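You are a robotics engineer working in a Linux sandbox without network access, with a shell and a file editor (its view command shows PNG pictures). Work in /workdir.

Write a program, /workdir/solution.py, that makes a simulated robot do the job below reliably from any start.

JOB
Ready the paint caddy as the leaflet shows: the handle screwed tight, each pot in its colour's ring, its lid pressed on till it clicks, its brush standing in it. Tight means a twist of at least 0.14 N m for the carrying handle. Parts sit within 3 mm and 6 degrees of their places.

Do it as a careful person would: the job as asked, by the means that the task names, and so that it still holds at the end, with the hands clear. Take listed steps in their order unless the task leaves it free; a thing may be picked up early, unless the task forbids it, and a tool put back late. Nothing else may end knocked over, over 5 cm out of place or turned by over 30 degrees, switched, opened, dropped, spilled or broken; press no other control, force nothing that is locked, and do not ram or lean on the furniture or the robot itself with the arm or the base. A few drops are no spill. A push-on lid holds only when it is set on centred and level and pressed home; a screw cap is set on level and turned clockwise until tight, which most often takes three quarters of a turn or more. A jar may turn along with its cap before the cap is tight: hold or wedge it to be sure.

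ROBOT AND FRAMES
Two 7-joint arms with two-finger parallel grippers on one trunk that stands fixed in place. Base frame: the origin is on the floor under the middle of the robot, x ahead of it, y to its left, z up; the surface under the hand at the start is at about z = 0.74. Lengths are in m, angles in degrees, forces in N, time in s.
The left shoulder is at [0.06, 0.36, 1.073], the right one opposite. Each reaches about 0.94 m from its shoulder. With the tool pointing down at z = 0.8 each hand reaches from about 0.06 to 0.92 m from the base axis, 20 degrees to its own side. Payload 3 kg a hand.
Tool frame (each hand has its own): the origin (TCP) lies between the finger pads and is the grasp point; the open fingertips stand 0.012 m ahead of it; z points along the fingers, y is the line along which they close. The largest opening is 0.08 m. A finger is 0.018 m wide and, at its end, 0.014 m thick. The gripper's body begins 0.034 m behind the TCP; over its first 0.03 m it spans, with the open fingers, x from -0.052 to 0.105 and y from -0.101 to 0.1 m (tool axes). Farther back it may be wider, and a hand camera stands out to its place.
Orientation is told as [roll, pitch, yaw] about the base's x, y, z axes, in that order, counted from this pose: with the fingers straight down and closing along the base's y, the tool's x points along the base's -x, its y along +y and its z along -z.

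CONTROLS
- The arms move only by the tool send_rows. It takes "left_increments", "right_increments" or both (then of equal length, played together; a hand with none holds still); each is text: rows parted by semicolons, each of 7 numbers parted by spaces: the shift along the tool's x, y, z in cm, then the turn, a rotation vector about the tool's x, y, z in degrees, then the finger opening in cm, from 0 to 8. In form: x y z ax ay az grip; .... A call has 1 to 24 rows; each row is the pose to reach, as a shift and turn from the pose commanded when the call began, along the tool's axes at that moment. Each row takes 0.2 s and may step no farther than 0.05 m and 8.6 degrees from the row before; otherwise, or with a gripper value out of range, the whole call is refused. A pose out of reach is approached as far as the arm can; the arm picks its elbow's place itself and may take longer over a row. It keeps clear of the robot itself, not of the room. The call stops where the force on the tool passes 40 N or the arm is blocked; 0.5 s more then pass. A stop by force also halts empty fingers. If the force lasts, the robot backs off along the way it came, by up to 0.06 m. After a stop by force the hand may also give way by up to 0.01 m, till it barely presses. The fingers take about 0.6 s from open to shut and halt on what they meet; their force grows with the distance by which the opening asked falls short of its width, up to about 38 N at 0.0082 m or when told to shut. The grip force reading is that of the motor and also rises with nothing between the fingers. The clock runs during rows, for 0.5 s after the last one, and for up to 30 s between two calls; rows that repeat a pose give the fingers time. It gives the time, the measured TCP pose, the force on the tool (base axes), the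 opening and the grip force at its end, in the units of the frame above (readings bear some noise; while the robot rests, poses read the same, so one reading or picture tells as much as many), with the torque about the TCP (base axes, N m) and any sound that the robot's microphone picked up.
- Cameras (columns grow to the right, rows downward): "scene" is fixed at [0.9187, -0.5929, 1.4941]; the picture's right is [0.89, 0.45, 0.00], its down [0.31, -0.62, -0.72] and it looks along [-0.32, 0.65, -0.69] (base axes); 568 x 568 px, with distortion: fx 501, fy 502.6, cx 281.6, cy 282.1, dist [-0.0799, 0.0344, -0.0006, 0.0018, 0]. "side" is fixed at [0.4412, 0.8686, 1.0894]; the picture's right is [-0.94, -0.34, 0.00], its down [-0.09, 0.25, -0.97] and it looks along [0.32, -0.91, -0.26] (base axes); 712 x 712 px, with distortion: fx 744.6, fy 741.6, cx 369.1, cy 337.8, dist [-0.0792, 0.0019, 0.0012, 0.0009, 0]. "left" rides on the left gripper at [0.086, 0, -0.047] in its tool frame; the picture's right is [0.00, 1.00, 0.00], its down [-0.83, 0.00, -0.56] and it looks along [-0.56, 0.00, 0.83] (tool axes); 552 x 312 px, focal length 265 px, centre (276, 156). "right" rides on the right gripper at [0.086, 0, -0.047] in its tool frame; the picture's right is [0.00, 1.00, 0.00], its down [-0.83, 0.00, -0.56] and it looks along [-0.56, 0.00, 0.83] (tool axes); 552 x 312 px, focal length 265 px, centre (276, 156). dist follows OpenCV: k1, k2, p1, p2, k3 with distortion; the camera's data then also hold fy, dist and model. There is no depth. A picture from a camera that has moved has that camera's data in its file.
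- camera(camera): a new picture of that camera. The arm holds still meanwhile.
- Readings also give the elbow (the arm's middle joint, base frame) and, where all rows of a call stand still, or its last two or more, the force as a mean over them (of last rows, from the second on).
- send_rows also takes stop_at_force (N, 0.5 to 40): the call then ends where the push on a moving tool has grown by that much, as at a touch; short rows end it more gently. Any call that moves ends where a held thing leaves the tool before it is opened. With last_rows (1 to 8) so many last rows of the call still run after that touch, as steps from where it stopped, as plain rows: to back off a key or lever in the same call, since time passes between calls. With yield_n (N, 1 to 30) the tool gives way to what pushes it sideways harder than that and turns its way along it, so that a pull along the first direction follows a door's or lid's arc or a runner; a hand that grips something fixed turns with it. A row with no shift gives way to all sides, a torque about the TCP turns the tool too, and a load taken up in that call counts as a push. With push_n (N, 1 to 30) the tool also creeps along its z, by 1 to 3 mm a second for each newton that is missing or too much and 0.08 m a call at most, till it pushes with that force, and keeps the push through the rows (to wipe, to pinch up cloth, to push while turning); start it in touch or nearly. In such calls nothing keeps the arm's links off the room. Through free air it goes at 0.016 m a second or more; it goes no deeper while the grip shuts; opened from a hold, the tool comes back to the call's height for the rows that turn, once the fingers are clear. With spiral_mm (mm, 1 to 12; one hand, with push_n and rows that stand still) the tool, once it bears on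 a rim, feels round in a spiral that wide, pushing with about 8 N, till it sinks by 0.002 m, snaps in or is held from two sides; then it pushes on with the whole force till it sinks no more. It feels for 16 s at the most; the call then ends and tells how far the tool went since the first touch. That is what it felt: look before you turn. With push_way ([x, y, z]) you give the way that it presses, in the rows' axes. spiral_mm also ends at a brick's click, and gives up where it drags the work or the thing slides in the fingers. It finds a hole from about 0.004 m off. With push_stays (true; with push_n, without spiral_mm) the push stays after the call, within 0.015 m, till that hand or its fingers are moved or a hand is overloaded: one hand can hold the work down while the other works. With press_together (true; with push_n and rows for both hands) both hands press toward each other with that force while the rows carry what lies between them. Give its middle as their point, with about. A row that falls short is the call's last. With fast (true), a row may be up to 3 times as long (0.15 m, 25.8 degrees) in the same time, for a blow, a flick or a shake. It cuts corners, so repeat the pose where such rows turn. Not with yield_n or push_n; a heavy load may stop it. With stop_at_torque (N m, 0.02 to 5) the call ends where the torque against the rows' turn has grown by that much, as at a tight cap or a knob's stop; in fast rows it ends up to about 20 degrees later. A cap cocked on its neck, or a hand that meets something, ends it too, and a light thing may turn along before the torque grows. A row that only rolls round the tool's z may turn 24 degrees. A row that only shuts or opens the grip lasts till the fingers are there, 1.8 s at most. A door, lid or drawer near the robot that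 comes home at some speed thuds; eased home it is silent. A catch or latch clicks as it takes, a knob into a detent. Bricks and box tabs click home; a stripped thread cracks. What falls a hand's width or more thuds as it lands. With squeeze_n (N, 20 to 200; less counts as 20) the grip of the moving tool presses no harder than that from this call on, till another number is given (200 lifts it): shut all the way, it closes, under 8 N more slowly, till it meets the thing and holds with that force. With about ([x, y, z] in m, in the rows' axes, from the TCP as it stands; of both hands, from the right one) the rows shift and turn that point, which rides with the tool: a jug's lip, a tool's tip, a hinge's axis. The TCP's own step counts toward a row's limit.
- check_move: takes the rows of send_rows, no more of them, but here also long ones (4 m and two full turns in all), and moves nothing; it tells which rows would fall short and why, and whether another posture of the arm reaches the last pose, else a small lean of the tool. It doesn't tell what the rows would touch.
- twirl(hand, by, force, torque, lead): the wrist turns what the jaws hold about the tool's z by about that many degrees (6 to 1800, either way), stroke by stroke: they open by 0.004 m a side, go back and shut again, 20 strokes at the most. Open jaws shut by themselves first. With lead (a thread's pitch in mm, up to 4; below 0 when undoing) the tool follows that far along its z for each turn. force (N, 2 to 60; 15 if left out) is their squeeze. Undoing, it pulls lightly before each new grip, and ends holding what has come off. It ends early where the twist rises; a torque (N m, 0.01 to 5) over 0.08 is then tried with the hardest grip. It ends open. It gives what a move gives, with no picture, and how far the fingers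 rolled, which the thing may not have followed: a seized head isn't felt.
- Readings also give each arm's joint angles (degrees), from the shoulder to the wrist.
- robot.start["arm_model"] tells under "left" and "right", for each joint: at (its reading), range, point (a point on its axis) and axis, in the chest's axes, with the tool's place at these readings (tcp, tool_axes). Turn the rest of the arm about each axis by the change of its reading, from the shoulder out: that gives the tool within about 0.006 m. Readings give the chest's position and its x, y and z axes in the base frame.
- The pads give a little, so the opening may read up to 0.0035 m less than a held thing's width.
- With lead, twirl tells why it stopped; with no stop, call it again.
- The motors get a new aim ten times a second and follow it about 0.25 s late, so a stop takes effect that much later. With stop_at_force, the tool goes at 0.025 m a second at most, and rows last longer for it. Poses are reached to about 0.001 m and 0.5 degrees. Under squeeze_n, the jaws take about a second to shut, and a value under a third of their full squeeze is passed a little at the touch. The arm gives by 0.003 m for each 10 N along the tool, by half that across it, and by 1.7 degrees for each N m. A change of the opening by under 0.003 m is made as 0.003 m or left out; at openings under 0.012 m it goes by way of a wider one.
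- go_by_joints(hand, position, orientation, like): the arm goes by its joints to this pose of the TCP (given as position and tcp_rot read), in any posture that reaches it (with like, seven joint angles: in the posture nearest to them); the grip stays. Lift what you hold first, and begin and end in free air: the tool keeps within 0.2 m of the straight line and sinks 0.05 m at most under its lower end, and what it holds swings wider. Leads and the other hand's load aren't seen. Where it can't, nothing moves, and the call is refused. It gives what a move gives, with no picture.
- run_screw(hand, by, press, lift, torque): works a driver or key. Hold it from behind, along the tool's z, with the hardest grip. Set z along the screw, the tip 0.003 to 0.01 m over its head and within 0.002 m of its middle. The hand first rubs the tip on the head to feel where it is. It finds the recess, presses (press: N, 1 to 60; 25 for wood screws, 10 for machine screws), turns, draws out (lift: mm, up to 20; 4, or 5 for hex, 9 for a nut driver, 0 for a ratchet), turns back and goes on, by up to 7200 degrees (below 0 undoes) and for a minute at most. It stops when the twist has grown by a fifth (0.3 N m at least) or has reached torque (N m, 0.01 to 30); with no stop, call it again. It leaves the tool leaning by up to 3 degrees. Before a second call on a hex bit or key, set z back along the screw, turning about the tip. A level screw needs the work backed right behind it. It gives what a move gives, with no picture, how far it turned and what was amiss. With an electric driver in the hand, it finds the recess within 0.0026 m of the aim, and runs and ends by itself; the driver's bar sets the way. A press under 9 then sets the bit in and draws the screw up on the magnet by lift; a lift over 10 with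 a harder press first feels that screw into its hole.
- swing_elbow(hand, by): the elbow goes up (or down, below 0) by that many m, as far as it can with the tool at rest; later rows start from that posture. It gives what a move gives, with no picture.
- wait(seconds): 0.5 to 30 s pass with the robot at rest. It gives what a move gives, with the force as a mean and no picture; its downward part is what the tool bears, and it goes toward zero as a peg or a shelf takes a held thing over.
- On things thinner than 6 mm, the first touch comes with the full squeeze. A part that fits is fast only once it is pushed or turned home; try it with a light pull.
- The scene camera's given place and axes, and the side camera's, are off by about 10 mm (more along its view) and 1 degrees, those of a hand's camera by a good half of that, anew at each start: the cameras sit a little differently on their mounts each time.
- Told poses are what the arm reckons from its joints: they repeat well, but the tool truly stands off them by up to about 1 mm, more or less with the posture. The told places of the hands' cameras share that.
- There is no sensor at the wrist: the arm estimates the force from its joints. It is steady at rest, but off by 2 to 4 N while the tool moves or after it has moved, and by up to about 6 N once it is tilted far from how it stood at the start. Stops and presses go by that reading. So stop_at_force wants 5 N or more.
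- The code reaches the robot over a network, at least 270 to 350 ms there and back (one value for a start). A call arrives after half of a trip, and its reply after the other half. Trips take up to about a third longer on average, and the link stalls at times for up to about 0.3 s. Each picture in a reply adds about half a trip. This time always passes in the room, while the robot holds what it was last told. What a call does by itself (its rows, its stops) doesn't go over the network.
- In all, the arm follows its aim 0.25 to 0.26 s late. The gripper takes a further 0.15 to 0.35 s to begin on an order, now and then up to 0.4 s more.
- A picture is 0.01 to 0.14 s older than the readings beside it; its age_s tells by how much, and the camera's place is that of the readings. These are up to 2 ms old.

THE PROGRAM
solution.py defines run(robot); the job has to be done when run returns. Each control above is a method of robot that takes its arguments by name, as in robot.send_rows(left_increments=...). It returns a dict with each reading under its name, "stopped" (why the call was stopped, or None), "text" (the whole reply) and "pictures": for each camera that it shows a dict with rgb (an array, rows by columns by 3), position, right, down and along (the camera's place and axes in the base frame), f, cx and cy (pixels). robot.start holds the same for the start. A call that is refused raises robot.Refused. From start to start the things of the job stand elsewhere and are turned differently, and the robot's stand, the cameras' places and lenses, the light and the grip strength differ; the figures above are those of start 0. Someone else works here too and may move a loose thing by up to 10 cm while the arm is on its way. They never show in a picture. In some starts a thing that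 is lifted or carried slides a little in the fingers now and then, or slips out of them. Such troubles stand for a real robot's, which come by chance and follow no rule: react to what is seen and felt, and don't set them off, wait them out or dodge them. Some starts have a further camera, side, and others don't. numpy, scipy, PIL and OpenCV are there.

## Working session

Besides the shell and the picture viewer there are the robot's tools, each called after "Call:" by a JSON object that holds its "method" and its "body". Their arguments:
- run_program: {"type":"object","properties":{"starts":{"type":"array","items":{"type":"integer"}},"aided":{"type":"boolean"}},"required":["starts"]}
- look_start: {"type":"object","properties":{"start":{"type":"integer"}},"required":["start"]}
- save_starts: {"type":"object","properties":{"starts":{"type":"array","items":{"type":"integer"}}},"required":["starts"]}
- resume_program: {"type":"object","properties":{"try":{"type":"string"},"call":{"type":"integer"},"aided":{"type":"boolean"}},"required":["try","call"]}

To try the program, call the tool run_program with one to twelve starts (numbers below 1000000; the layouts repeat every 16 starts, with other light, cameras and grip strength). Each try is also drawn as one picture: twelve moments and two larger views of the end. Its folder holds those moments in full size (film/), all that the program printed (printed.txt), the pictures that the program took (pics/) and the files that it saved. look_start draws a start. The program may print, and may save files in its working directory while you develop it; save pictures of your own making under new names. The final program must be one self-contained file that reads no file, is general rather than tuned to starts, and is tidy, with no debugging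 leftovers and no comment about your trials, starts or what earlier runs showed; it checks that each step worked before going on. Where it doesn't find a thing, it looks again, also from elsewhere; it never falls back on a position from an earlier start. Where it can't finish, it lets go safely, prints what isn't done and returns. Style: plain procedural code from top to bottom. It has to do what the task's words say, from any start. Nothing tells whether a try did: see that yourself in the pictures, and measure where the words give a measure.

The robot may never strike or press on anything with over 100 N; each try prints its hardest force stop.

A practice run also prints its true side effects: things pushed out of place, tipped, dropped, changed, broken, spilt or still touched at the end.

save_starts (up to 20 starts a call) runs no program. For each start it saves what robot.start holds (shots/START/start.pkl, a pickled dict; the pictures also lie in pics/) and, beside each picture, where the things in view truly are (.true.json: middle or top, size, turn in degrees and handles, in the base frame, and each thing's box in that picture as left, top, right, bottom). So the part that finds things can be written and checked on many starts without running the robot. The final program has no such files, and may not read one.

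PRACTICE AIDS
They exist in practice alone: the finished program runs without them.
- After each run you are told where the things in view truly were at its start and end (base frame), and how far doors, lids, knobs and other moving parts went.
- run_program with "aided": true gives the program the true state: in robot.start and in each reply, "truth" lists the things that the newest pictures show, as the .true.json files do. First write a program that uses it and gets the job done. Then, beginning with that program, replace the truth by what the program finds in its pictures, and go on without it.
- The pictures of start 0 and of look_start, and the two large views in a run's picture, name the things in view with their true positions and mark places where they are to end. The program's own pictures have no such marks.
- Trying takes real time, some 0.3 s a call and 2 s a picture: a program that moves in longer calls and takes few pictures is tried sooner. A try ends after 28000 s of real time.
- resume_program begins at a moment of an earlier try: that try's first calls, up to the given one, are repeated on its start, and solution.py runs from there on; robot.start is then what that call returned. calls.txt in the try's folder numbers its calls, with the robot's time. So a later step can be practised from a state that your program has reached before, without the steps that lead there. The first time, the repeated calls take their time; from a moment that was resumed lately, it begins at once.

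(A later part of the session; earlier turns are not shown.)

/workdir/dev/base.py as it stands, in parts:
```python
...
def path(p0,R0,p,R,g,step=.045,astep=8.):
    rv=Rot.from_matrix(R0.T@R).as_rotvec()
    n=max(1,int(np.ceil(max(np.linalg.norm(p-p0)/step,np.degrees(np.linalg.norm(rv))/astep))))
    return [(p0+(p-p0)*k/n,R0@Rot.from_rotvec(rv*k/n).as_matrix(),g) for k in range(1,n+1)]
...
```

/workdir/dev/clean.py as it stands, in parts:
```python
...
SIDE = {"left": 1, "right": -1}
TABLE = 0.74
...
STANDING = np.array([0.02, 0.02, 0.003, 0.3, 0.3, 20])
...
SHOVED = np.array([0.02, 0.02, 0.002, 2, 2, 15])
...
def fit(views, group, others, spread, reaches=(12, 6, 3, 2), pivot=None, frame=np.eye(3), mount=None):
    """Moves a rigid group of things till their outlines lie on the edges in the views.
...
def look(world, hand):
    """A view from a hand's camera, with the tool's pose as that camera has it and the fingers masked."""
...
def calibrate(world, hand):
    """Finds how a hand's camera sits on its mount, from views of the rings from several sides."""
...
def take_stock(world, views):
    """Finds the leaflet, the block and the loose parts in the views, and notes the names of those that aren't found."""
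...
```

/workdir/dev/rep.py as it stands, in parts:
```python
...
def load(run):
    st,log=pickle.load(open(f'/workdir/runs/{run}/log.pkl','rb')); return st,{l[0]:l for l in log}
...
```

View /workdir/dev/end_hand.png

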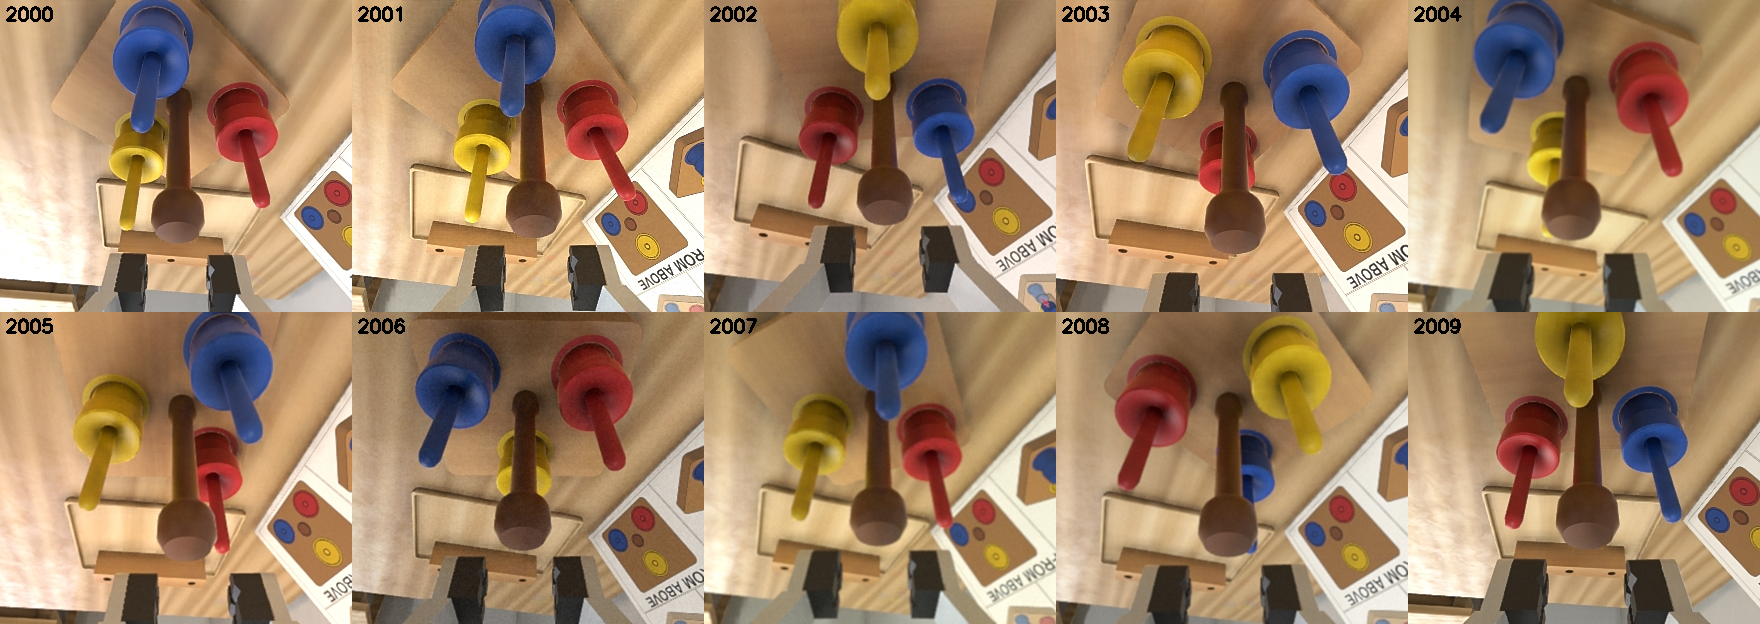

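View /workdir/dev/end_scene.png

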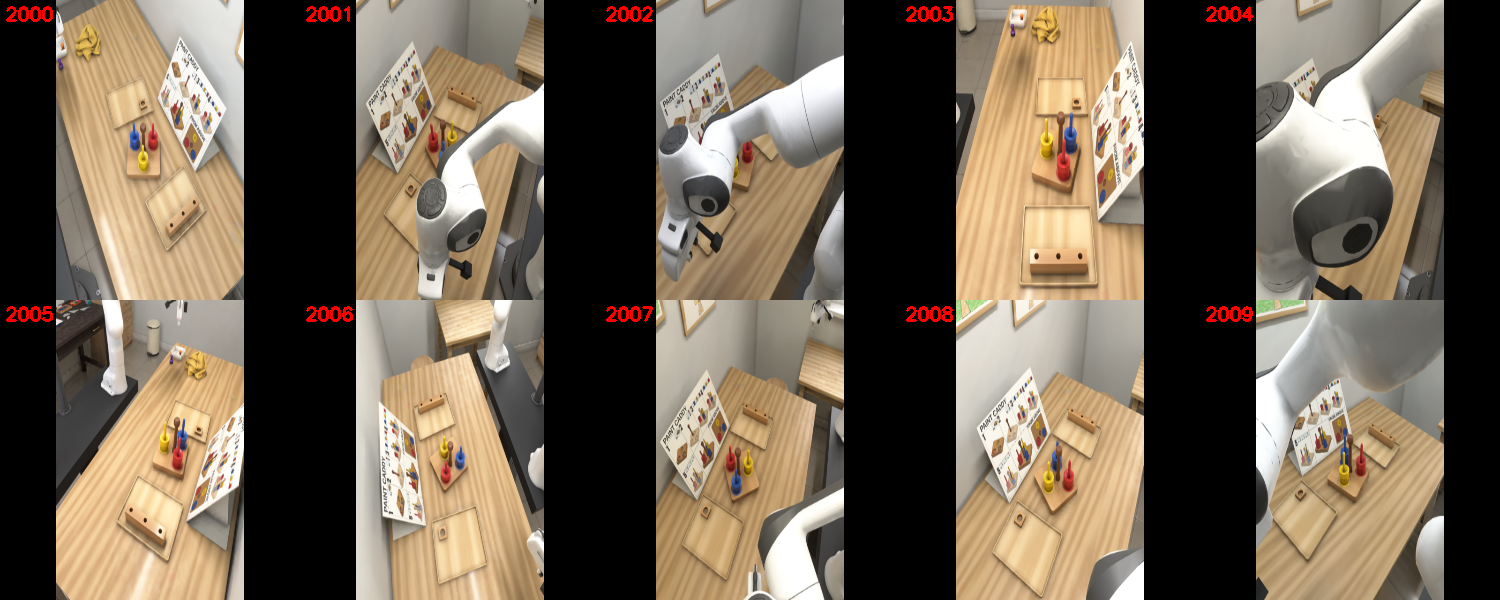

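Call:
{"method": "run_program", "body": {"starts": [2010,2011,2012,2013,2014,2015,31416,52721,77778,123459,500006,900013], "aided": false}}

```text
start 2010: the program ran to its end; ended at 568 s after 320 calls; force stops 0; side effects: none; picture: runs/029_start2010/film.png
truly, at the start (base frame, m): paint caddy block middle [0.644, 0.154, 0.762], turned 98.0 degrees; red paint pot middle [0.697, 0.521, 0.771], turned -95.0 degrees; stubby red brush middle [0.79, -0.138, 0.811], turned -90.0 degrees; yellow paint pot middle [0.622, 0.434, 0.771], turned -95.0 degrees; stubby yellow brush middle [0.64, -0.138, 0.811], turned -90.0 degrees; blue paint pot middle [0.784, 0.516, 0.771], turned -95.0 degrees; stubby blue brush middle [0.715, -0.138, 0.811], turned -90.0 degrees; carrying handle middle [0.771, 0.417, 0.819], turned 85.0 degrees; red funnel lid middle [0.724, -0.058, 0.755], turned -15.0 degrees; yellow funnel lid middle [0.629, -0.04, 0.755], turned 90.0 degrees; blue funnel lid middle [0.801, -0.038, 0.755], turned 90.0 degrees; paint pot tray middle [0.695, 0.473, 0.749], turned -95.0 degrees; paint caddy leaflet middle [0.966, 0.221, 0.873], turned -90.0 degrees; lid and brush tray middle [0.715, -0.08, 0.764], turned -90.0 degrees
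truly, at the end (base frame, m): paint caddy block middle [0.644, 0.154, 0.762], turned 99.0 degrees; red paint pot middle [0.697, 0.108, 0.779], turned -134.0 degrees; stubby red brush middle [0.698, 0.108, 0.823], turned -90.0 degrees; yellow paint pot middle [0.599, 0.146, 0.779], turned -94.0 degrees; stubby yellow brush middle [0.599, 0.146, 0.823], turned -90.0 degrees; blue paint pot middle [0.682, 0.213, 0.779], turned -93.0 degrees; stubby blue brush middle [0.682, 0.212, 0.823], turned -120.0 degrees; carrying handle middle [0.659, 0.156, 0.846], turned -151.0 degrees; red funnel lid middle [0.697, 0.108, 0.81], turned -86.0 degrees; yellow funnel lid middle [0.599, 0.146, 0.81], turned 110.0 degrees; blue funnel lid middle [0.682, 0.213, 0.81], turned 64.0 degrees
The paint caddy is ready.

start 2011: the program ran to its end; ended at 680 s after 369 calls; force stops 0; side effects: none; picture: runs/029_start2011/film.png
truly, at the start (base frame, m): paint caddy block middle [0.708, 0.184, 0.762], turned 30.0 degrees; red paint pot middle [0.761, 0.49, 0.771], turned -92.0 degrees; stubby red brush middle [0.84, -0.188, 0.811], turned -90.0 degrees; yellow paint pot middle [0.69, 0.399, 0.771], turned -92.0 degrees; stubby yellow brush middle [0.69, -0.188, 0.811], turned -90.0 degrees; blue paint pot middle [0.848, 0.489, 0.771], turned -92.0 degrees; stubby blue brush middle [0.765, -0.188, 0.811], turned -90.0 degrees; carrying handle middle [0.84, 0.389, 0.819], turned 88.0 degrees; red funnel lid middle [0.765, -0.085, 0.755], turned 90.0 degrees; yellow funnel lid middle [0.679, -0.09, 0.755], turned 90.0 degrees; blue funnel lid middle [0.851, -0.088, 0.755], turned 90.0 degrees; paint pot tray middle [0.761, 0.442, 0.749], turned -92.0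 degrees; lid and brush tray middle [0.765, -0.13, 0.764], turned -90.0 degrees
truly, at the end (base frame, m): paint caddy block middle [0.711, 0.187, 0.762], turned 29.0 degrees; red paint pot middle [0.686, 0.12, 0.779], turned -86.0 degrees; stubby red brush middle [0.686, 0.12, 0.823], turned -90.0 degrees; yellow paint pot middle [0.689, 0.227, 0.779], turned -64.0 degrees; stubby yellow brush middle [0.688, 0.227, 0.823], turned -90.0 degrees; blue paint pot middle [0.78, 0.171, 0.779], turned 179.0 degrees; stubby blue brush middle [0.78, 0.171, 0.823], turned 169.0 degrees; carrying handle middle [0.718, 0.173, 0.846], turned 97.0 degrees; red funnel lid middle [0.686, 0.12, 0.81], turned 140.0 degrees; yellow funnel lid middle [0.689, 0.227, 0.81], turned 88.0 degrees; blue funnel lid middle [0.78, 0.171, 0.81], turned 120.0 degrees; purple dabber middle [0.42, 0.88, 0.765], turned -90.0 degrees; orange dabber middle [0.471, 0.969, 0.769], turned -90.0 degrees; yellow painting shirt middle [0.647, 0.908, 0.772], its own corners (two of the hem, then the upper outer ends) [[0.63, 0.862, 0.741], [0.635, 0.927, 0.741], [0.63, 0.994, 0.741], [0.688, 0.848, 0.741]], the middle of its top edge [0.64, 0.949, 0.774], 19% lying open; white tub middle [0.44, 1.0, 0.76], turned -90.0 degrees
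red pot: it is no longer where it was
The paint caddy is ready.

start 2012: the program ran to its end; ended at 546 s after 291 calls; force stops 0; side effects: none; picture: runs/029_start2012/film.png
truly, at the start (base frame, m): paint caddy block middle [0.673, 0.233, 0.762], turned -8.0 degrees; red paint pot middle [0.675, 0.512, 0.771], turned 116.0 degrees; stubby red brush middle [0.726, -0.135, 0.811], turned -92.0 degrees; yellow paint pot middle [0.589, 0.436, 0.771], turned -91.0 degrees; stubby yellow brush middle [0.576, -0.13, 0.811], turned -92.0 degrees; blue paint pot middle [0.745, 0.529, 0.771], turned -91.0 degrees; stubby blue brush middle [0.651, -0.133, 0.811], turned -92.0 degrees; carrying handle middle [0.739, 0.429, 0.819], turned 89.0 degrees; red funnel lid middle [0.655, -0.03, 0.755], turned 88.0 degrees; yellow funnel lid middle [0.569, -0.032, 0.755], turned 88.0 degrees; blue funnel lid middle [0.741, -0.036, 0.755], turned 88.0 degrees; lid and brush tray middle [0.653, -0.075, 0.764], turned -92.0 degrees; paint caddy leaflet middle [0.917, 0.186, 0.873], turned -89.0 degrees; paint pot tray middle [0.66, 0.48, 0.749], turned -91.0 degrees
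truly, at the end (base frame, m): paint caddy block middle [0.674, 0.234, 0.762], turned -7.0 degrees; red paint pot middle [0.615, 0.194, 0.779], turned 127.0 degrees; stubby red brush middle [0.615, 0.194, 0.823], turned -93.0 degrees; yellow paint pot middle [0.68, 0.28, 0.779], turned -100.0 degrees; stubby yellow brush middle [0.679, 0.279, 0.823], turned -92.0 degrees; blue paint pot middle [0.72, 0.181, 0.779], turned -120.0 degrees; stubby blue brush middle [0.721, 0.181, 0.823], turned 139.0 degrees; carrying handle middle [0.672, 0.218, 0.846], turned -127.0 degrees; red funnel lid middle [0.615, 0.194, 0.81], turned 108.0 degrees; yellow funnel lid middle [0.68, 0.28, 0.81], turned 78.0 degrees; blue funnel lid middle [0.72, 0.181, 0.81], turned -42.0 degrees; paint pot tray middle [0.66, 0.48, 0.749], turned -91.0 degrees
The paint caddy is ready.

start 2013: the program ran to its end; ended at 590 s after 331 calls; force stops 0; side effects: none; picture: runs/029_start2013/film.png
truly, at the start (base frame, m): paint caddy block middle [0.616, 0.185, 0.762], turned 14.0 degrees; red paint pot middle [0.628, 0.513, 0.771], turned -13.0 degrees; stubby red brush middle [0.722, -0.142, 0.811], turned -92.0 degrees; yellow paint pot middle [0.583, 0.432, 0.771], turned -96.0 degrees; stubby yellow brush middle [0.572, -0.138, 0.811], turned -92.0 degrees; blue paint pot middle [0.748, 0.51, 0.771], turned -96.0 degrees; stubby blue brush middle [0.647, -0.14, 0.811], turned -92.0 degrees; carrying handle middle [0.732, 0.411, 0.819], turned 84.0 degrees; red funnel lid middle [0.659, -0.048, 0.755], turned -23.0 degrees; yellow funnel lid middle [0.564, -0.04, 0.755], turned 88.0 degrees; blue funnel lid middle [0.736, -0.042, 0.755], turned 88.0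 degrees; lid and brush tray middle [0.648, -0.082, 0.764], turned -92.0 degrees; paint pot tray middle [0.658, 0.47, 0.749], turned -96.0 degrees; paint caddy leaflet middle [0.915, 0.2, 0.873], turned -90.0 degrees
truly, at the end (base frame, m): paint caddy block middle [0.615, 0.185, 0.762], turned 13.0 degrees; red paint pot middle [0.573, 0.127, 0.779], turned -13.0 degrees; stubby red brush middle [0.573, 0.126, 0.823], turned -81.0 degrees; yellow paint pot middle [0.605, 0.23, 0.779], turned -87.0 degrees; stubby yellow brush middle [0.604, 0.23, 0.823], turned -92.0 degrees; blue paint pot middle [0.678, 0.151, 0.779], turned -87.0 degrees; stubby blue brush middle [0.677, 0.151, 0.823], turned -152.0 degrees; carrying handle middle [0.619, 0.169, 0.846], turned -97.0 degrees; red funnel lid middle [0.573, 0.127, 0.81], turned 17.0 degrees; yellow funnel lid middle [0.605, 0.23, 0.81], turned 89.0 degrees; blue funnel lid middle [0.678, 0.151, 0.81], turned -32.0 degrees; yellow painting shirt middle [0.547, 0.958, 0.772], its own corners (two of the hem, then the upper outer ends) [[0.53, 0.912, 0.741], [0.535, 0.977, 0.741], [0.53, 1.044, 0.741], [0.588, 0.897, 0.741]], the middle of its top edge [0.54, 0.999, 0.774], 19% lying open; paint pot tray middle [0.658, 0.47, 0.749], turned -96.0 degrees
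blue pot: it is no longer where it was
The paint caddy is ready.

start 2014: the program ran to its end; ended at 564 s after 302 calls; force stops 0; side effects: none; picture: runs/029_start2014/film.png
truly, at the start (base frame, m): paint caddy block middle [0.663, 0.127, 0.762], turned -180.0 degrees; red paint pot middle [0.721, 0.418, 0.771], turned -140.0 degrees; stubby red brush middle [0.765, -0.242, 0.811], turned -92.0 degrees; yellow paint pot middle [0.641, 0.347, 0.771], turned -91.0 degrees; stubby yellow brush middle [0.615, -0.238, 0.811], turned -92.0 degrees; blue paint pot middle [0.797, 0.44, 0.771], turned -91.0 degrees; stubby blue brush middle [0.69, -0.24, 0.811], turned -92.0 degrees; carrying handle middle [0.791, 0.34, 0.819], turned 89.0 degrees; red funnel lid middle [0.693, -0.137, 0.755], turned 88.0 degrees; yellow funnel lid middle [0.607, -0.139, 0.755], turned 88.0 degrees; blue funnel lid middle [0.779, -0.142, 0.755], turned 88.0 degrees; paint pot tray middle [0.712, 0.391, 0.749], turned -91.0 degrees; paint caddy leaflet middle [0.965, 0.1, 0.873], turned -90.0 degrees; lid and brush tray middle [0.692, -0.182, 0.764], turned -92.0 degrees
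truly, at the end (base frame, m): paint caddy block middle [0.667, 0.129, 0.762], turned 178.0 degrees; red paint pot middle [0.724, 0.173, 0.779], turned -123.0 degrees; stubby red brush middle [0.724, 0.174, 0.824], turned 84.0 degrees; yellow paint pot middle [0.665, 0.082, 0.779], turned -91.0 degrees; stubby yellow brush middle [0.666, 0.082, 0.823], turned -51.0 degrees; blue paint pot middle [0.616, 0.178, 0.779], turned -91.0 degrees; stubby blue brush middle [0.616, 0.177, 0.823], turned -93.0 degrees; carrying handle middle [0.668, 0.145, 0.846], turned -123.0 degrees; red funnel lid middle [0.724, 0.173, 0.81], turned 36.0 degrees; yellow funnel lid middle [0.665, 0.082, 0.81], turned 139.0 degrees; blue funnel lid middle [0.616, 0.178, 0.81], turned 108.0 degrees; purple dabber middle [0.37, 0.83, 0.765], turned -90.0 degrees; orange dabber middle [0.421, 0.919, 0.769], turned -90.0 degrees; yellow painting shirt middle [0.597, 0.858, 0.772], its own corners (two of the hem, then the upper outer ends) [[0.58, 0.812, 0.741], [0.585, 0.877, 0.741], [0.58, 0.944, 0.741], [0.638, 0.797, 0.741]], the middle of its top edge [0.59, 0.899, 0.774], 19% lying open; white tub middle [0.39, 0.95, 0.76], turned -90.0 degrees
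The paint caddy is ready.

start 2015: the program ran to its end; ended at 582 s after 324 calls; force stops 0; side effects: none; picture: runs/029_start2015/film.png
truly, at the start (base frame, m): paint caddy block middle [0.65, 0.088, 0.762], turned 98.0 degrees; red paint pot middle [0.654, 0.436, 0.771], turned -89.0 degrees; stubby red brush middle [0.74, -0.238, 0.811], turned -90.0 degrees; yellow paint pot middle [0.588, 0.342, 0.771], turned -89.0 degrees; stubby yellow brush middle [0.59, -0.238, 0.811], turned -90.0 degrees; blue paint pot middle [0.741, 0.44, 0.771], turned -89.0 degrees; stubby blue brush middle [0.665, -0.238, 0.811], turned -90.0 degrees; carrying handle middle [0.738, 0.34, 0.819], turned 91.0 degrees; red funnel lid middle [0.665, -0.135, 0.755], turned 90.0 degrees; yellow funnel lid middle [0.579, -0.14, 0.755], turned 90.0 degrees; blue funnel lid middle [0.751, -0.138, 0.755], turned 90.0 degrees; lid and brush tray middle [0.665, -0.18, 0.764], turned -90.0 degrees; paint pot tray middle [0.657, 0.389, 0.749], turned -89.0 degrees; paint caddy leaflet middle [0.922, 0.069, 0.873], turned -90.0 degrees
truly, at the end (base frame, m): paint caddy block middle [0.65, 0.088, 0.762], turned 96.0 degrees; red paint pot middle [0.702, 0.04, 0.779], turned -129.0 degrees; stubby red brush middle [0.702, 0.039, 0.823], turned -90.0 degrees; yellow paint pot middle [0.605, 0.083, 0.779], turned -93.0 degrees; stubby yellow brush middle [0.605, 0.083, 0.823], turned -91.0 degrees; blue paint pot middle [0.691, 0.146, 0.779], turned -90.0 degrees; stubby blue brush middle [0.691, 0.147, 0.823], turned -110.0 degrees; carrying handle middle [0.666, 0.09, 0.846], turned 150.0 degrees; red funnel lid middle [0.702, 0.04, 0.81], turned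 -50.0 degrees; yellow funnel lid middle [0.605, 0.083, 0.81], turned 90.0 degrees; blue funnel lid middle [0.691, 0.146, 0.81], turned 60.0 degrees; yellow painting shirt middle [0.547, 0.858, 0.772], its own corners (two of the hem, then the upper outer ends) [[0.53, 0.812, 0.741], [0.535, 0.877, 0.741], [0.53, 0.944, 0.741], [0.588, 0.797, 0.741]], the middle of its top edge [0.54, 0.899, 0.774], 19% lying open
yellow pot: it is no longer where it was
The paint caddy is ready.

start 31416: the program ran to its end; ended at 604 s after 325 calls; force stops 0; side effects: none; picture: runs/029_start31416/film.png
truly, at the start (base frame, m): paint caddy block middle [0.745, 0.144, 0.762], turned -17.0 degrees; red paint pot middle [0.709, 0.435, 0.771], turned -179.0 degrees; stubby red brush middle [0.84, -0.238, 0.811], turned -90.0 degrees; yellow paint pot middle [0.685, 0.356, 0.771], turned -86.0 degrees; stubby yellow brush middle [0.69, -0.238, 0.811], turned -90.0 degrees; blue paint pot middle [0.834, 0.461, 0.771], turned -86.0 degrees; stubby blue brush middle [0.765, -0.238, 0.811], turned -90.0 degrees; carrying handle middle [0.835, 0.361, 0.819], turned 94.0 degrees; red funnel lid middle [0.765, -0.135, 0.755], turned 90.0 degrees; yellow funnel lid middle [0.679, -0.14, 0.755], turned 90.0 degrees; blue funnel lid middle [0.851, -0.138, 0.755], turned 90.0 degrees; paint pot tray middle [0.752, 0.405, 0.749], turned -86.0 degrees
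truly, at the end (base frame, m): paint caddy block middle [0.747, 0.141, 0.762], turned -19.0 degrees; red paint pot middle [0.681, 0.115, 0.779], turned 179.0 degrees; stubby red brush middle [0.681, 0.116, 0.823], turned -90.0 degrees; yellow paint pot middle [0.763, 0.185, 0.779], turned -75.0 degrees; stubby yellow brush middle [0.763, 0.184, 0.823], turned -89.0 degrees; blue paint pot middle [0.783, 0.08, 0.779], turned -75.0 degrees; stubby blue brush middle [0.784, 0.079, 0.823], turned -100.0 degrees; carrying handle middle [0.742, 0.127, 0.846], turned -59.0 degrees; red funnel lid middle [0.681, 0.115, 0.81], turned 108.0 degrees; yellow funnel lid middle [0.763, 0.185, 0.81], turned 61.0 degrees; blue funnel lid middle [0.783, 0.08, 0.81], turned -160.0 degrees; purple dabber middle [0.42, 0.83, 0.765], turned -90.0 degrees; orange dabber middle [0.471, 0.919, 0.769], turned -90.0 degrees; yellow painting shirt middle [0.647, 0.858, 0.772], its own corners (two of the hem, then the upper outer ends) [[0.63, 0.812, 0.741], [0.635, 0.877, 0.741], [0.63, 0.944, 0.741], [0.688, 0.798, 0.741]], the middle of its top edge [0.64, 0.899, 0.774], 19% lying open; white tub middle [0.44, 0.95, 0.76], turned -90.0 degrees
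The paint caddy is ready.

start 52721: the program ran to its end; ended at 885 s after 497 calls; force stops 0; side effects: none; picture: runs/029_start52721/film.png
truly, at the start (base frame, m): paint caddy block middle [0.675, 0.139, 0.762], turned 152.0 degrees; red paint pot middle [0.689, 0.489, 0.771], turned 40.0 degrees; stubby red brush middle [0.787, -0.177, 0.811], turned -87.0 degrees; yellow paint pot middle [0.615, 0.394, 0.771], turned -97.0 degrees; stubby yellow brush middle [0.637, -0.185, 0.811], turned -87.0 degrees; blue paint pot middle [0.781, 0.468, 0.771], turned -97.0 degrees; stubby blue brush middle [0.712, -0.181, 0.811], turned -87.0 degrees; carrying handle middle [0.763, 0.37, 0.819], turned 83.0 degrees; red funnel lid middle [0.703, -0.12, 0.755], turned -124.0 degrees; yellow funnel lid middle [0.621, -0.087, 0.755], turned 93.0 degrees; blue funnel lid middle [0.793, -0.076, 0.755], turned 93.0 degrees; paint pot tray middle [0.69, 0.429, 0.749], turned -97.0 degrees; lid and brush tray middle [0.709, -0.123, 0.764], turned -87.0 degrees; paint caddy leaflet middle [0.965, 0.13, 0.873], turned -91.0 degrees
truly, at the end (base frame, m): paint caddy block middle [0.677, 0.145, 0.762], turned 148.0 degrees; red paint pot middle [0.748, 0.156, 0.779], turned 46.0 degrees; stubby red brush middle [0.748, 0.156, 0.823], turned 172.0 degrees; yellow paint pot middle [0.653, 0.106, 0.779], turned -128.0 degrees; stubby yellow brush middle [0.653, 0.106, 0.823], turned -87.0 degrees; blue paint pot middle [0.656, 0.214, 0.779], turned -97.0 degrees; stubby blue brush middle [0.656, 0.214, 0.823], turned -87.0 degrees; carrying handle middle [0.685, 0.158, 0.846], turned -151.0 degrees; red funnel lid middle [0.748, 0.156, 0.81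], turned 170.0 degrees; yellow funnel lid middle [0.653, 0.106, 0.81], turned 112.0 degrees; blue funnel lid middle [0.656, 0.214, 0.81], turned 85.0 degrees; purple dabber middle [0.37, 0.88, 0.765], turned -90.0 degrees; yellow painting shirt middle [0.597, 0.908, 0.772], its own corners (two of the hem, then the upper outer ends) [[0.58, 0.862, 0.741], [0.585, 0.927, 0.741], [0.58, 0.994, 0.741], [0.638, 0.847, 0.741]], the middle of its top edge [0.59, 0.949, 0.774], 19% lying open; orange dabber middle [0.421, 0.969, 0.769], turned -90.0 degrees; white tub middle [0.39, 1.0, 0.76], turned -90.0 degrees
red pot: it is no longer where it was
blue lid: it is no longer where it was
blue lid: it is no longer where it was
blue lid: it is no longer where it was
blue lid: it is no longer where it was
blue lid: it is no longer where it was
blue lid: it is no longer where it was
blue lid: it is no longer where it was
blue lid: it is no longer where it was
blue lid: it is no longer where it was
blue lid: it is no longer where it was
The paint caddy is ready.

start 77778: the program ran to its end; ended at 538 s after 297 calls; force stops 0; side effects: none; picture: runs/029_start77778/film.png
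truly, at the start (base frame, m): paint caddy block middle [0.657, 0.212, 0.762], turned 23.0 degrees; red paint pot middle [0.609, 0.493, 0.771], turned -14.0 degrees; stubby red brush middle [0.728, -0.122, 0.811], turned -94.0 degrees; yellow paint pot middle [0.594, 0.411, 0.771], turned -87.0 degrees; stubby yellow brush middle [0.578, -0.111, 0.811], turned -94.0 degrees; blue paint pot middle [0.745, 0.513, 0.771], turned -87.0 degrees; stubby blue brush middle [0.653, -0.117, 0.811], turned -94.0 degrees; carrying handle middle [0.744, 0.413, 0.819], turned 93.0 degrees; red funnel lid middle [0.649, -0.056, 0.755], turned 105.0 degrees; yellow funnel lid middle [0.574, -0.012, 0.755], turned 86.0 degrees; blue funnel lid middle [0.746, -0.023, 0.755], turned 86.0 degrees; paint pot tray middle [0.662, 0.459, 0.749], turned -87.0 degrees; lid and brush tray middle [0.657, -0.059, 0.764], turned -94.0 degrees; paint caddy leaflet middle [0.92, 0.226, 0.873], turned -89.0 degrees
truly, at the end (base frame, m): paint caddy block middle [0.663, 0.215, 0.762], turned 14.0 degrees; red paint pot middle [0.622, 0.157, 0.779], turned 9.0 degrees; stubby red brush middle [0.621, 0.157, 0.823], turned -95.0 degrees; yellow paint pot middle [0.652, 0.26, 0.779], turned -78.0 degrees; stubby yellow brush middle [0.652, 0.26, 0.823], turned -95.0 degrees; blue paint pot middle [0.726, 0.182, 0.779], turned -98.0 degrees; stubby blue brush middle [0.726, 0.183, 0.823], turned -145.0 degrees; carrying handle middle [0.667, 0.2, 0.846], turned -146.0 degrees; red funnel lid middle [0.622, 0.157, 0.81], turned -178.0 degrees; yellow funnel lid middle [0.652, 0.26, 0.81], turned 76.0 degrees; blue funnel lid middle [0.726, 0.182, 0.81], turned -34.0 degrees; paint pot tray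 middle [0.662, 0.459, 0.749], turned -87.0 degrees
red pot: it is no longer where it was
The paint caddy is ready.

start 123459: the program ran to its end; ended at 648 s after 353 calls; force stops 0; side effects: none; picture: runs/029_start123459/film.png
truly, at the start (base frame, m): paint caddy block middle [0.65, 0.185, 0.762], turned 76.0 degrees; red paint pot middle [0.665, 0.445, 0.771], turned -112.0 degrees; stubby red brush middle [0.74, -0.133, 0.811], turned -87.0 degrees; yellow paint pot middle [0.596, 0.444, 0.771], turned -87.0 degrees; stubby yellow brush middle [0.591, -0.14, 0.811], turned -87.0 degrees; blue paint pot middle [0.746, 0.546, 0.771], turned -87.0 degrees; stubby blue brush middle [0.665, -0.137, 0.811], turned -87.0 degrees; carrying handle middle [0.746, 0.446, 0.819], turned 93.0 degrees; red funnel lid middle [0.653, -0.03, 0.755], turned -74.0 degrees; yellow funnel lid middle [0.575, -0.043, 0.755], turned 93.0 degrees; blue funnel lid middle [0.746, -0.032, 0.755], turned 93.0 degrees; lid and brush tray middle [0.662, -0.079, 0.764], turned -87.0 degrees; paint pot tray middle [0.664, 0.492, 0.749], turned -87.0 degrees; paint caddy leaflet middle [0.915, 0.2, 0.873], turned -90.0 degrees
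truly, at the end (base frame, m): paint caddy block middle [0.651, 0.186, 0.762], turned 74.0 degrees; red paint pot middle [0.681, 0.122, 0.779], turned -156.0 degrees; stubby red brush middle [0.681, 0.122, 0.823], turned 152.0 degrees; yellow paint pot middle [0.606, 0.199, 0.779], turned -87.0 degrees; stubby yellow brush middle [0.605, 0.199, 0.823], turned -87.0 degrees; blue paint pot middle [0.711, 0.226, 0.779], turned -88.0 degrees; stubby blue brush middle [0.71, 0.226, 0.823], turned -87.0 degrees; carrying handle middle [0.666, 0.182, 0.846], turned -137.0 degrees; red funnel lid middle [0.681, 0.122, 0.81], turned -134.0 degrees; yellow funnel lid middle [0.606, 0.199, 0.81], turned 93.0 degrees; blue funnel lid middle [0.711, 0.226, 0.81], turned 26.0 degrees; yellow painting shirt middle [0.547, 0.958, 0.772], its own corners (two of the hem, then the upper outer ends) [[0.53, 0.912, 0.741], [0.535, 0.977, 0.741], [0.53, 1.044, 0.741], [0.588, 0.897, 0.741]], the middle of its top edge [0.54, 0.999, 0.774], 19% lying open; paint pot tray middle [0.664, 0.492, 0.749], turned -87.0 degrees
brown handle: it slipped out of the fingers
The paint caddy is ready.

start 500006: the program ran to its end; ended at 510 s after 286 calls; force stops 0; side effects: none; picture: runs/029_start500006/film.png
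truly, at the start (base frame, m): paint caddy block middle [0.627, 0.159, 0.762], turned -159.0 degrees; red paint pot middle [0.661, 0.428, 0.771], turned -170.0 degrees; stubby red brush middle [0.736, -0.178, 0.811], turned -86.0 degrees; yellow paint pot middle [0.584, 0.426, 0.771], turned -93.0 degrees; stubby yellow brush middle [0.586, -0.188, 0.811], turned -86.0 degrees; blue paint pot middle [0.744, 0.512, 0.771], turned -93.0 degrees; stubby blue brush middle [0.661, -0.183, 0.811], turned -86.0 degrees; carrying handle middle [0.733, 0.413, 0.819], turned 87.0 degrees; red funnel lid middle [0.654, -0.08, 0.755], turned 94.0 degrees; yellow funnel lid middle [0.568, -0.091, 0.755], turned 94.0 degrees; blue funnel lid middle [0.74, -0.077, 0.755], turned 94.0 degrees; paint caddy leaflet middle [0.915, 0.15, 0.873], turned -90.0 degrees; lid and brush tray middle [0.657, -0.125, 0.764], turned -86.0 degrees; paint pot tray middle [0.656, 0.467, 0.749], turned -93.0 degrees
truly, at the end (base frame, m): paint caddy block middle [0.632, 0.16, 0.762], turned -162.0 degrees; red paint pot middle [0.669, 0.221, 0.779], turned 179.0 degrees; stubby red brush middle [0.669, 0.221, 0.823], turned -136.0 degrees; yellow paint pot middle [0.648, 0.116, 0.779], turned -134.0 degrees; stubby yellow brush middle [0.647, 0.117, 0.823], turned -147.0 degrees; blue paint pot middle [0.567, 0.188, 0.779], turned -94.0 degrees; stubby blue brush middle [0.568, 0.188, 0.823], turned -85.0 degrees; carrying handle middle [0.627, 0.175, 0.846], turned -86.0 degrees; red funnel lid middle [0.669, 0.221, 0.81], turned 88.0 degrees; yellow funnel lid middle [0.648, 0.116, 0.81], turned 34.0 degrees; blue funnel lid middle [0.567, 0.188, 0.81], turned 143.0 degrees; purple dabber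 middle [0.32, 0.88, 0.765], turned -90.0 degrees; yellow painting shirt middle [0.547, 0.908, 0.772], its own corners (two of the hem, then the upper outer ends) [[0.53, 0.862, 0.741], [0.535, 0.927, 0.741], [0.53, 0.994, 0.741], [0.588, 0.847, 0.741]], the middle of its top edge [0.54, 0.949, 0.774], 19% lying open; orange dabber middle [0.371, 0.969, 0.769], turned -90.0 degrees; white tub middle [0.34, 1.0, 0.76], turned -90.0 degrees; paint pot tray middle [0.656, 0.467, 0.749], turned -93.0 degrees
The paint caddy is ready.

start 900013: the program ran to its end; ended at 513 s after 280 calls; force stops 0; side effects: none; picture: runs/029_start900013/film.png
truly, at the start (base frame, m): paint caddy block middle [0.616, 0.186, 0.762], turned 14.0 degrees; red paint pot middle [0.628, 0.513, 0.771], turned -13.0 degrees; stubby red brush middle [0.722, -0.142, 0.811], turned -91.0 degrees; yellow paint pot middle [0.583, 0.433, 0.771], turned -96.0 degrees; stubby yellow brush middle [0.572, -0.138, 0.811], turned -91.0 degrees; blue paint pot middle [0.747, 0.51, 0.771], turned -96.0 degrees; stubby blue brush middle [0.647, -0.14, 0.811], turned -91.0 degrees; carrying handle middle [0.732, 0.411, 0.819], turned 84.0 degrees; red funnel lid middle [0.659, -0.048, 0.755], turned -23.0 degrees; yellow funnel lid middle [0.564, -0.039, 0.755], turned 89.0 degrees; blue funnel lid middle [0.736, -0.042, 0.755], turned 89.0 degrees; lid and brush tray middle [0.648, -0.082, 0.764], turned -91.0 degrees
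truly, at the end (base frame, m): paint caddy block middle [0.621, 0.188, 0.762], turned 11.0 degrees; red paint pot middle [0.577, 0.132, 0.779], turned -14.0 degrees; stubby red brush middle [0.577, 0.132, 0.823], turned -91.0 degrees; yellow paint pot middle [0.613, 0.234, 0.779], turned -96.0 degrees; stubby yellow brush middle [0.613, 0.234, 0.823], turned -92.0 degrees; blue paint pot middle [0.683, 0.153, 0.779], turned -106.0 degrees; stubby blue brush middle [0.683, 0.153, 0.823], turned -142.0 degrees; carrying handle middle [0.624, 0.173, 0.846], turned -129.0 degrees; red funnel lid middle [0.577, 0.132, 0.81], turned 18.0 degrees; yellow funnel lid middle [0.613, 0.234, 0.81], turned 88.0 degrees; blue funnel lid middle [0.683, 0.153, 0.81], turned -32.0 degrees; purple dabber middle [0.32, 0.93, 0.765], turned -90.0 degrees; yellow painting shirt middle [0.547, 0.958, 0.772], its own corners (two of the hem, then the upper outer ends) [[0.53, 0.912, 0.741], [0.535, 0.977, 0.741], [0.53, 1.044, 0.741], [0.588, 0.897, 0.741]], the middle of its top edge [0.54, 0.999, 0.774], 19% lying open; paint pot tray middle [0.658, 0.47, 0.749], turned -96.0 degrees; orange dabber middle [0.371, 1.019, 0.769], turned -90.0 degrees
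The paint caddy is ready.
```

```bash
cd /workdir && ls runs/029_start52721/pics | wc -l && ls runs/029_start52721/pics | grep png | tr '\n' ' ' && cat runs/029_start52721/pics/$(ls runs/029_start52721/pics | grep json | sed -n 40p) && grep camera runs/029_start52721/calls.txt | awk '{printf "%s:%s ",$1,$2}'
```

```text
220
000_left.png 000_right.png 000_scene.png 000_side.png 006_left.png 009_left.png 013_left.png 020_right.png 023_right.png 027_right.png 031_right.png 039_left.png 042_left.png 046_left.png 050_left.png 054_left.png 057_left.png 061_left.png 065_left.png 070_left.png 075_left.png 083_left.png 092_left.png 103_left.png 112_left.png 121_left.png 129_left.png 139_left.png 143_left.png 147_left.png 150_left.png 154_left.png 159_left.png 163_left.png 167_left.png 173_left.png 178_left.png 182_left.png 186_left.png 192_left.png 196_left.png 201_left.png 205_left.png 210_left.png 214_left.png 218_left.png 222_left.png 232_left.png 236_left.png 241_left.png 245_left.png 256_left.png 261_right.png 271_left.png 274_left.png 277_left.png 283_right.png 289_left.png 293_left.png 296_left.png 301_right.png 308_left.png 311_left.png 314_left.png 319_right.png 329_left.png 332_left.png 335_left.png 341_right.png 347_left.png 350_left.png 353_left.png 359_right.png 365_left.png 368_left.png 371_left.png 377_right.png 386_left.png 389_left.png 392_left.png 398_right.png 404_left.png 407_left.png 410_left.png 416_right.png 422_left.png 425_left.png 428_left.png 433_right.png 443_left.png 446_left.png 449_left.png 452_left.png 456_left.png 460_left.png 478_left.png 484_left.png 489_left.png 493_left.png 499_left.png 502_left.png 505_left.png 508_left.png 512_left.png 517_left.png 530_left.png 533_left.png 537_left.png 541_left.png 548_left.png {"position": [0.5565, 0.0896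, 0.8651], "right": [-0.1742, 0.9847, 0.0075], "down": [0.5725, 0.0951, 0.8144], "along": [0.8012, 0.1462, -0.5803], "f": 264.9, "cx": 276.0, "cy": 156.0, "age_s": 0.042}5:6.9 8:10.6 11:14.3 16:27.9 19:32.5 22:37.3 25:42.0 31:54.4 34:58.9 37:63.7 40:68.8 43:74.0 46:77.6 49:81.3 52:88.8 56:94.7 60:102.0 66:114.9 73:130.4 82:148.2 89:163.9 96:180.1 103:198.3 112:215.2 115:221.2 119:229.1 122:232.7 125:236.4 129:245.9 133:251.6 137:258.4 142:266.0 146:275.8 150:281.6 154:287.8 159:295.4 163:304.0 167:309.9 171:315.8 176:323.1 179:329.2 183:335.1 187:342.2 196:355.9 200:364.6 204:370.5 208:376.0 218:391.4 223:404.0 232:418.8 235:422.4 238:426.1 243:439.5 249:450.1 252:453.8 255:457.4 260:470.7 266:481.7 269:485.3 272:488.9 277:502.4 286:516.9 289:520.5 292:524.2 297:537.9 303:548.7 306:552.4 309:556.0 314:569.6 320:580.2 323:583.9 326:587.6 331:601.0 340:615.5 343:619.1 346:622.8 351:636.2 357:646.8 360:650.4 363:654.0 368:667.4 374:678.0 377:681.6 380:685.3 385:698.8 394:713.5 397:717.1 400:720.7 403:726.7 407:732.2 411:738.9 428:763.7 434:780.3 438:785.6 442:791.7 448:803.1 451:806.4 454:811.8 457:818.0 461:823.9 465:831.9 478:850.6 481:856.0 485:861.4 489:868.6 495:880.2 
```

```bash
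cd /workdir && python3 - <<'E'
import cv2,numpy as np
d='runs/029_start52721/pics/'
ims=[]
for n in ('261_right','283_right','433_right','277_left','452_left','456_left'):
    im=cv2.imread(d+n+'.png'); cv2.putText(im,n,(5,20),0,0.6,(0,0,0),2); ims.append(im)
cv2.imwrite('dev/lid.png',np.vstack([np.hstack(ims[:3]),np.hstack(ims[3:])]))
E
cat runs/029_start52721/pics/261_right.json; echo; cat runs/029_start52721/pics/283_right.json
```

```text
{"position": [0.706, -0.0281, 0.8344], "right": [0.4994, 0.8664, 0.0022], "down": [0.5037, -0.2923, 0.8129], "along": [0.7049, -0.4048, -0.5824], "f": 264.9, "cx": 276.0, "cy": 156.0, "age_s": 0.025}
{"position": [0.7056, -0.0282, 0.8363], "right": [0.4969, 0.8678, 0.0044], "down": [0.506, -0.2938, 0.8109], "along": [0.705, -0.4008, -0.5851], "f": 264.9, "cx": 276.0, "cy": 156.0, "age_s": 0.033}
```

View /workdir/dev/lid.png

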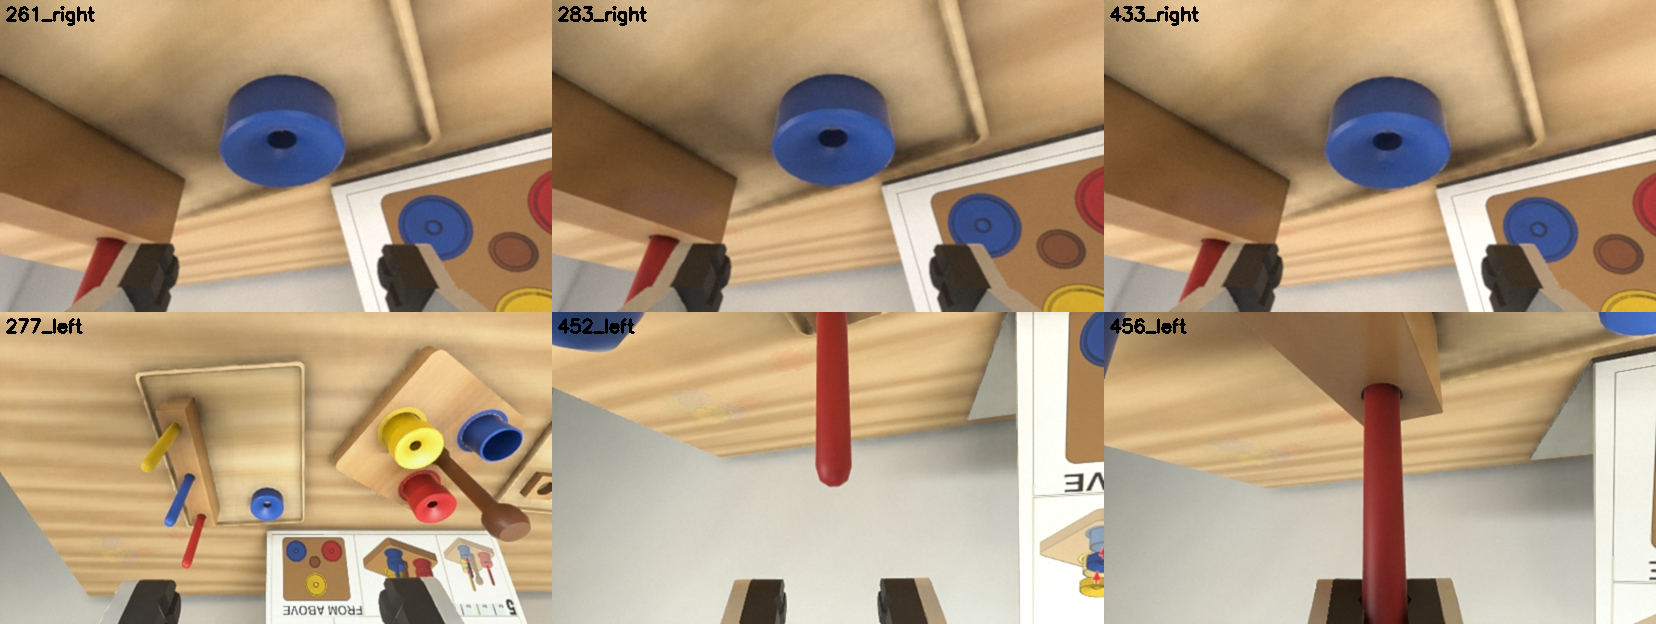

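```bash
cd /workdir && cat > dev/offl.py <<'E'
import sys,json; sys.path.insert(0,'/workdir/dev')
from clean import *
import clean as C
from PIL import Image
def pic(run,n):
    p=json.load(open(f'/workdir/runs/{run}/pics/{n}.json')); p['rgb']=np.array(Image.open(f'/workdir/runs/{run}/pics/{n}.png').convert('RGB')); return p
def vw(run,n,w,opening=0.08):
    h=n.split('_')[1]; p=pic(run,n)
    class R:
        def camera(s,camera): return {'pictures':{h:p}}
    w['robot']=R(); w['reading']={h+'_opening':opening}; return look(w,h)
def new_world():
    return {"mount": {h: np.zeros(6) for h in SIDE}, "calibrated": set(), "table": TABLE, "leaflet": (np.inf, 0), "things": {}, "fixtures": {}, "missing": []}
def calib(run,w,names):
    it=iter(names); C.take_turn=lambda *a:None; C.look_at=lambda w,*a:vw(run,next(it),w); C.bearing=lambda *a:0
    C.calibrate(w,names[0].split('_')[1])
E
python3 - <<'E'
import sys; sys.path.insert(0,'/workdir/dev')
from offl import *
run='029_start52721'; w=new_world()
take_stock(w,[vw(run,n+'_left',w) for n in ('006','009','013')])
calib(run,w,[n+'_right' for n in('020','023','027','031')]); print('right',(w['mount']['right']*1000).round(1),w['table'])
calib(run,w,[n+'_left' for n in('039','042','046','050')]); print('left',(w['mount']['left']*1000).round(1),w['table'])
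take_stock(w,[vw(run,n+'_left',w) for n in ('054','057','061')])
t=w['things']['lid','blue']; print(t)
v=vw(run,'261_right',w,0.073)
for sp in (STANDING*[1,1,.3,1,1,1],SHOVED):
    g=dict(t); print(fit([v],[g],list(w['things'].values()),sp,(20,10,5,3,2)),g)
import pickle; pickle.dump({k:x for k,x in w.items() if k!='robot'},open('dev/w52721.pkl','wb'))
E
```

```text
right [-0.5 13.2 -7.4 15.1 -5.  -5. ] 0.7541940339435367
left [-0.9 -1.  11.1 12.1  1.  13.8] 0.7400002728015328
{'kind': 'lid', 'colour': 'blue', 'foot': array([ 0.79125415, -0.07747424,  0.74379275]), 'axis': array([ 3.06351549e-05, -2.76855913e-05,  9.99999999e-01]), 'grip': 0.02, 'score': np.float64(0.8543895483016968)}
(np.float64(0.23529411764705882), 119) {'kind': 'lid', 'colour': 'blue', 'foot': array([ 0.79903423, -0.07971033,  0.74403023]), 'axis': array([-0.00144112,  0.00172976,  0.99999747]), 'grip': 0.02, 'score': np.float64(0.8543895483016968)}
(np.float64(0.952755905511811), 127) {'kind': 'lid', 'colour': 'blue', 'foot': array([ 0.79055699, -0.07463983,  0.75819504]), 'axis': array([-0.01624058,  0.00534222,  0.99985384]), 'grip': 0.02, 'score': np.float64(0.8543895483016968)}
```

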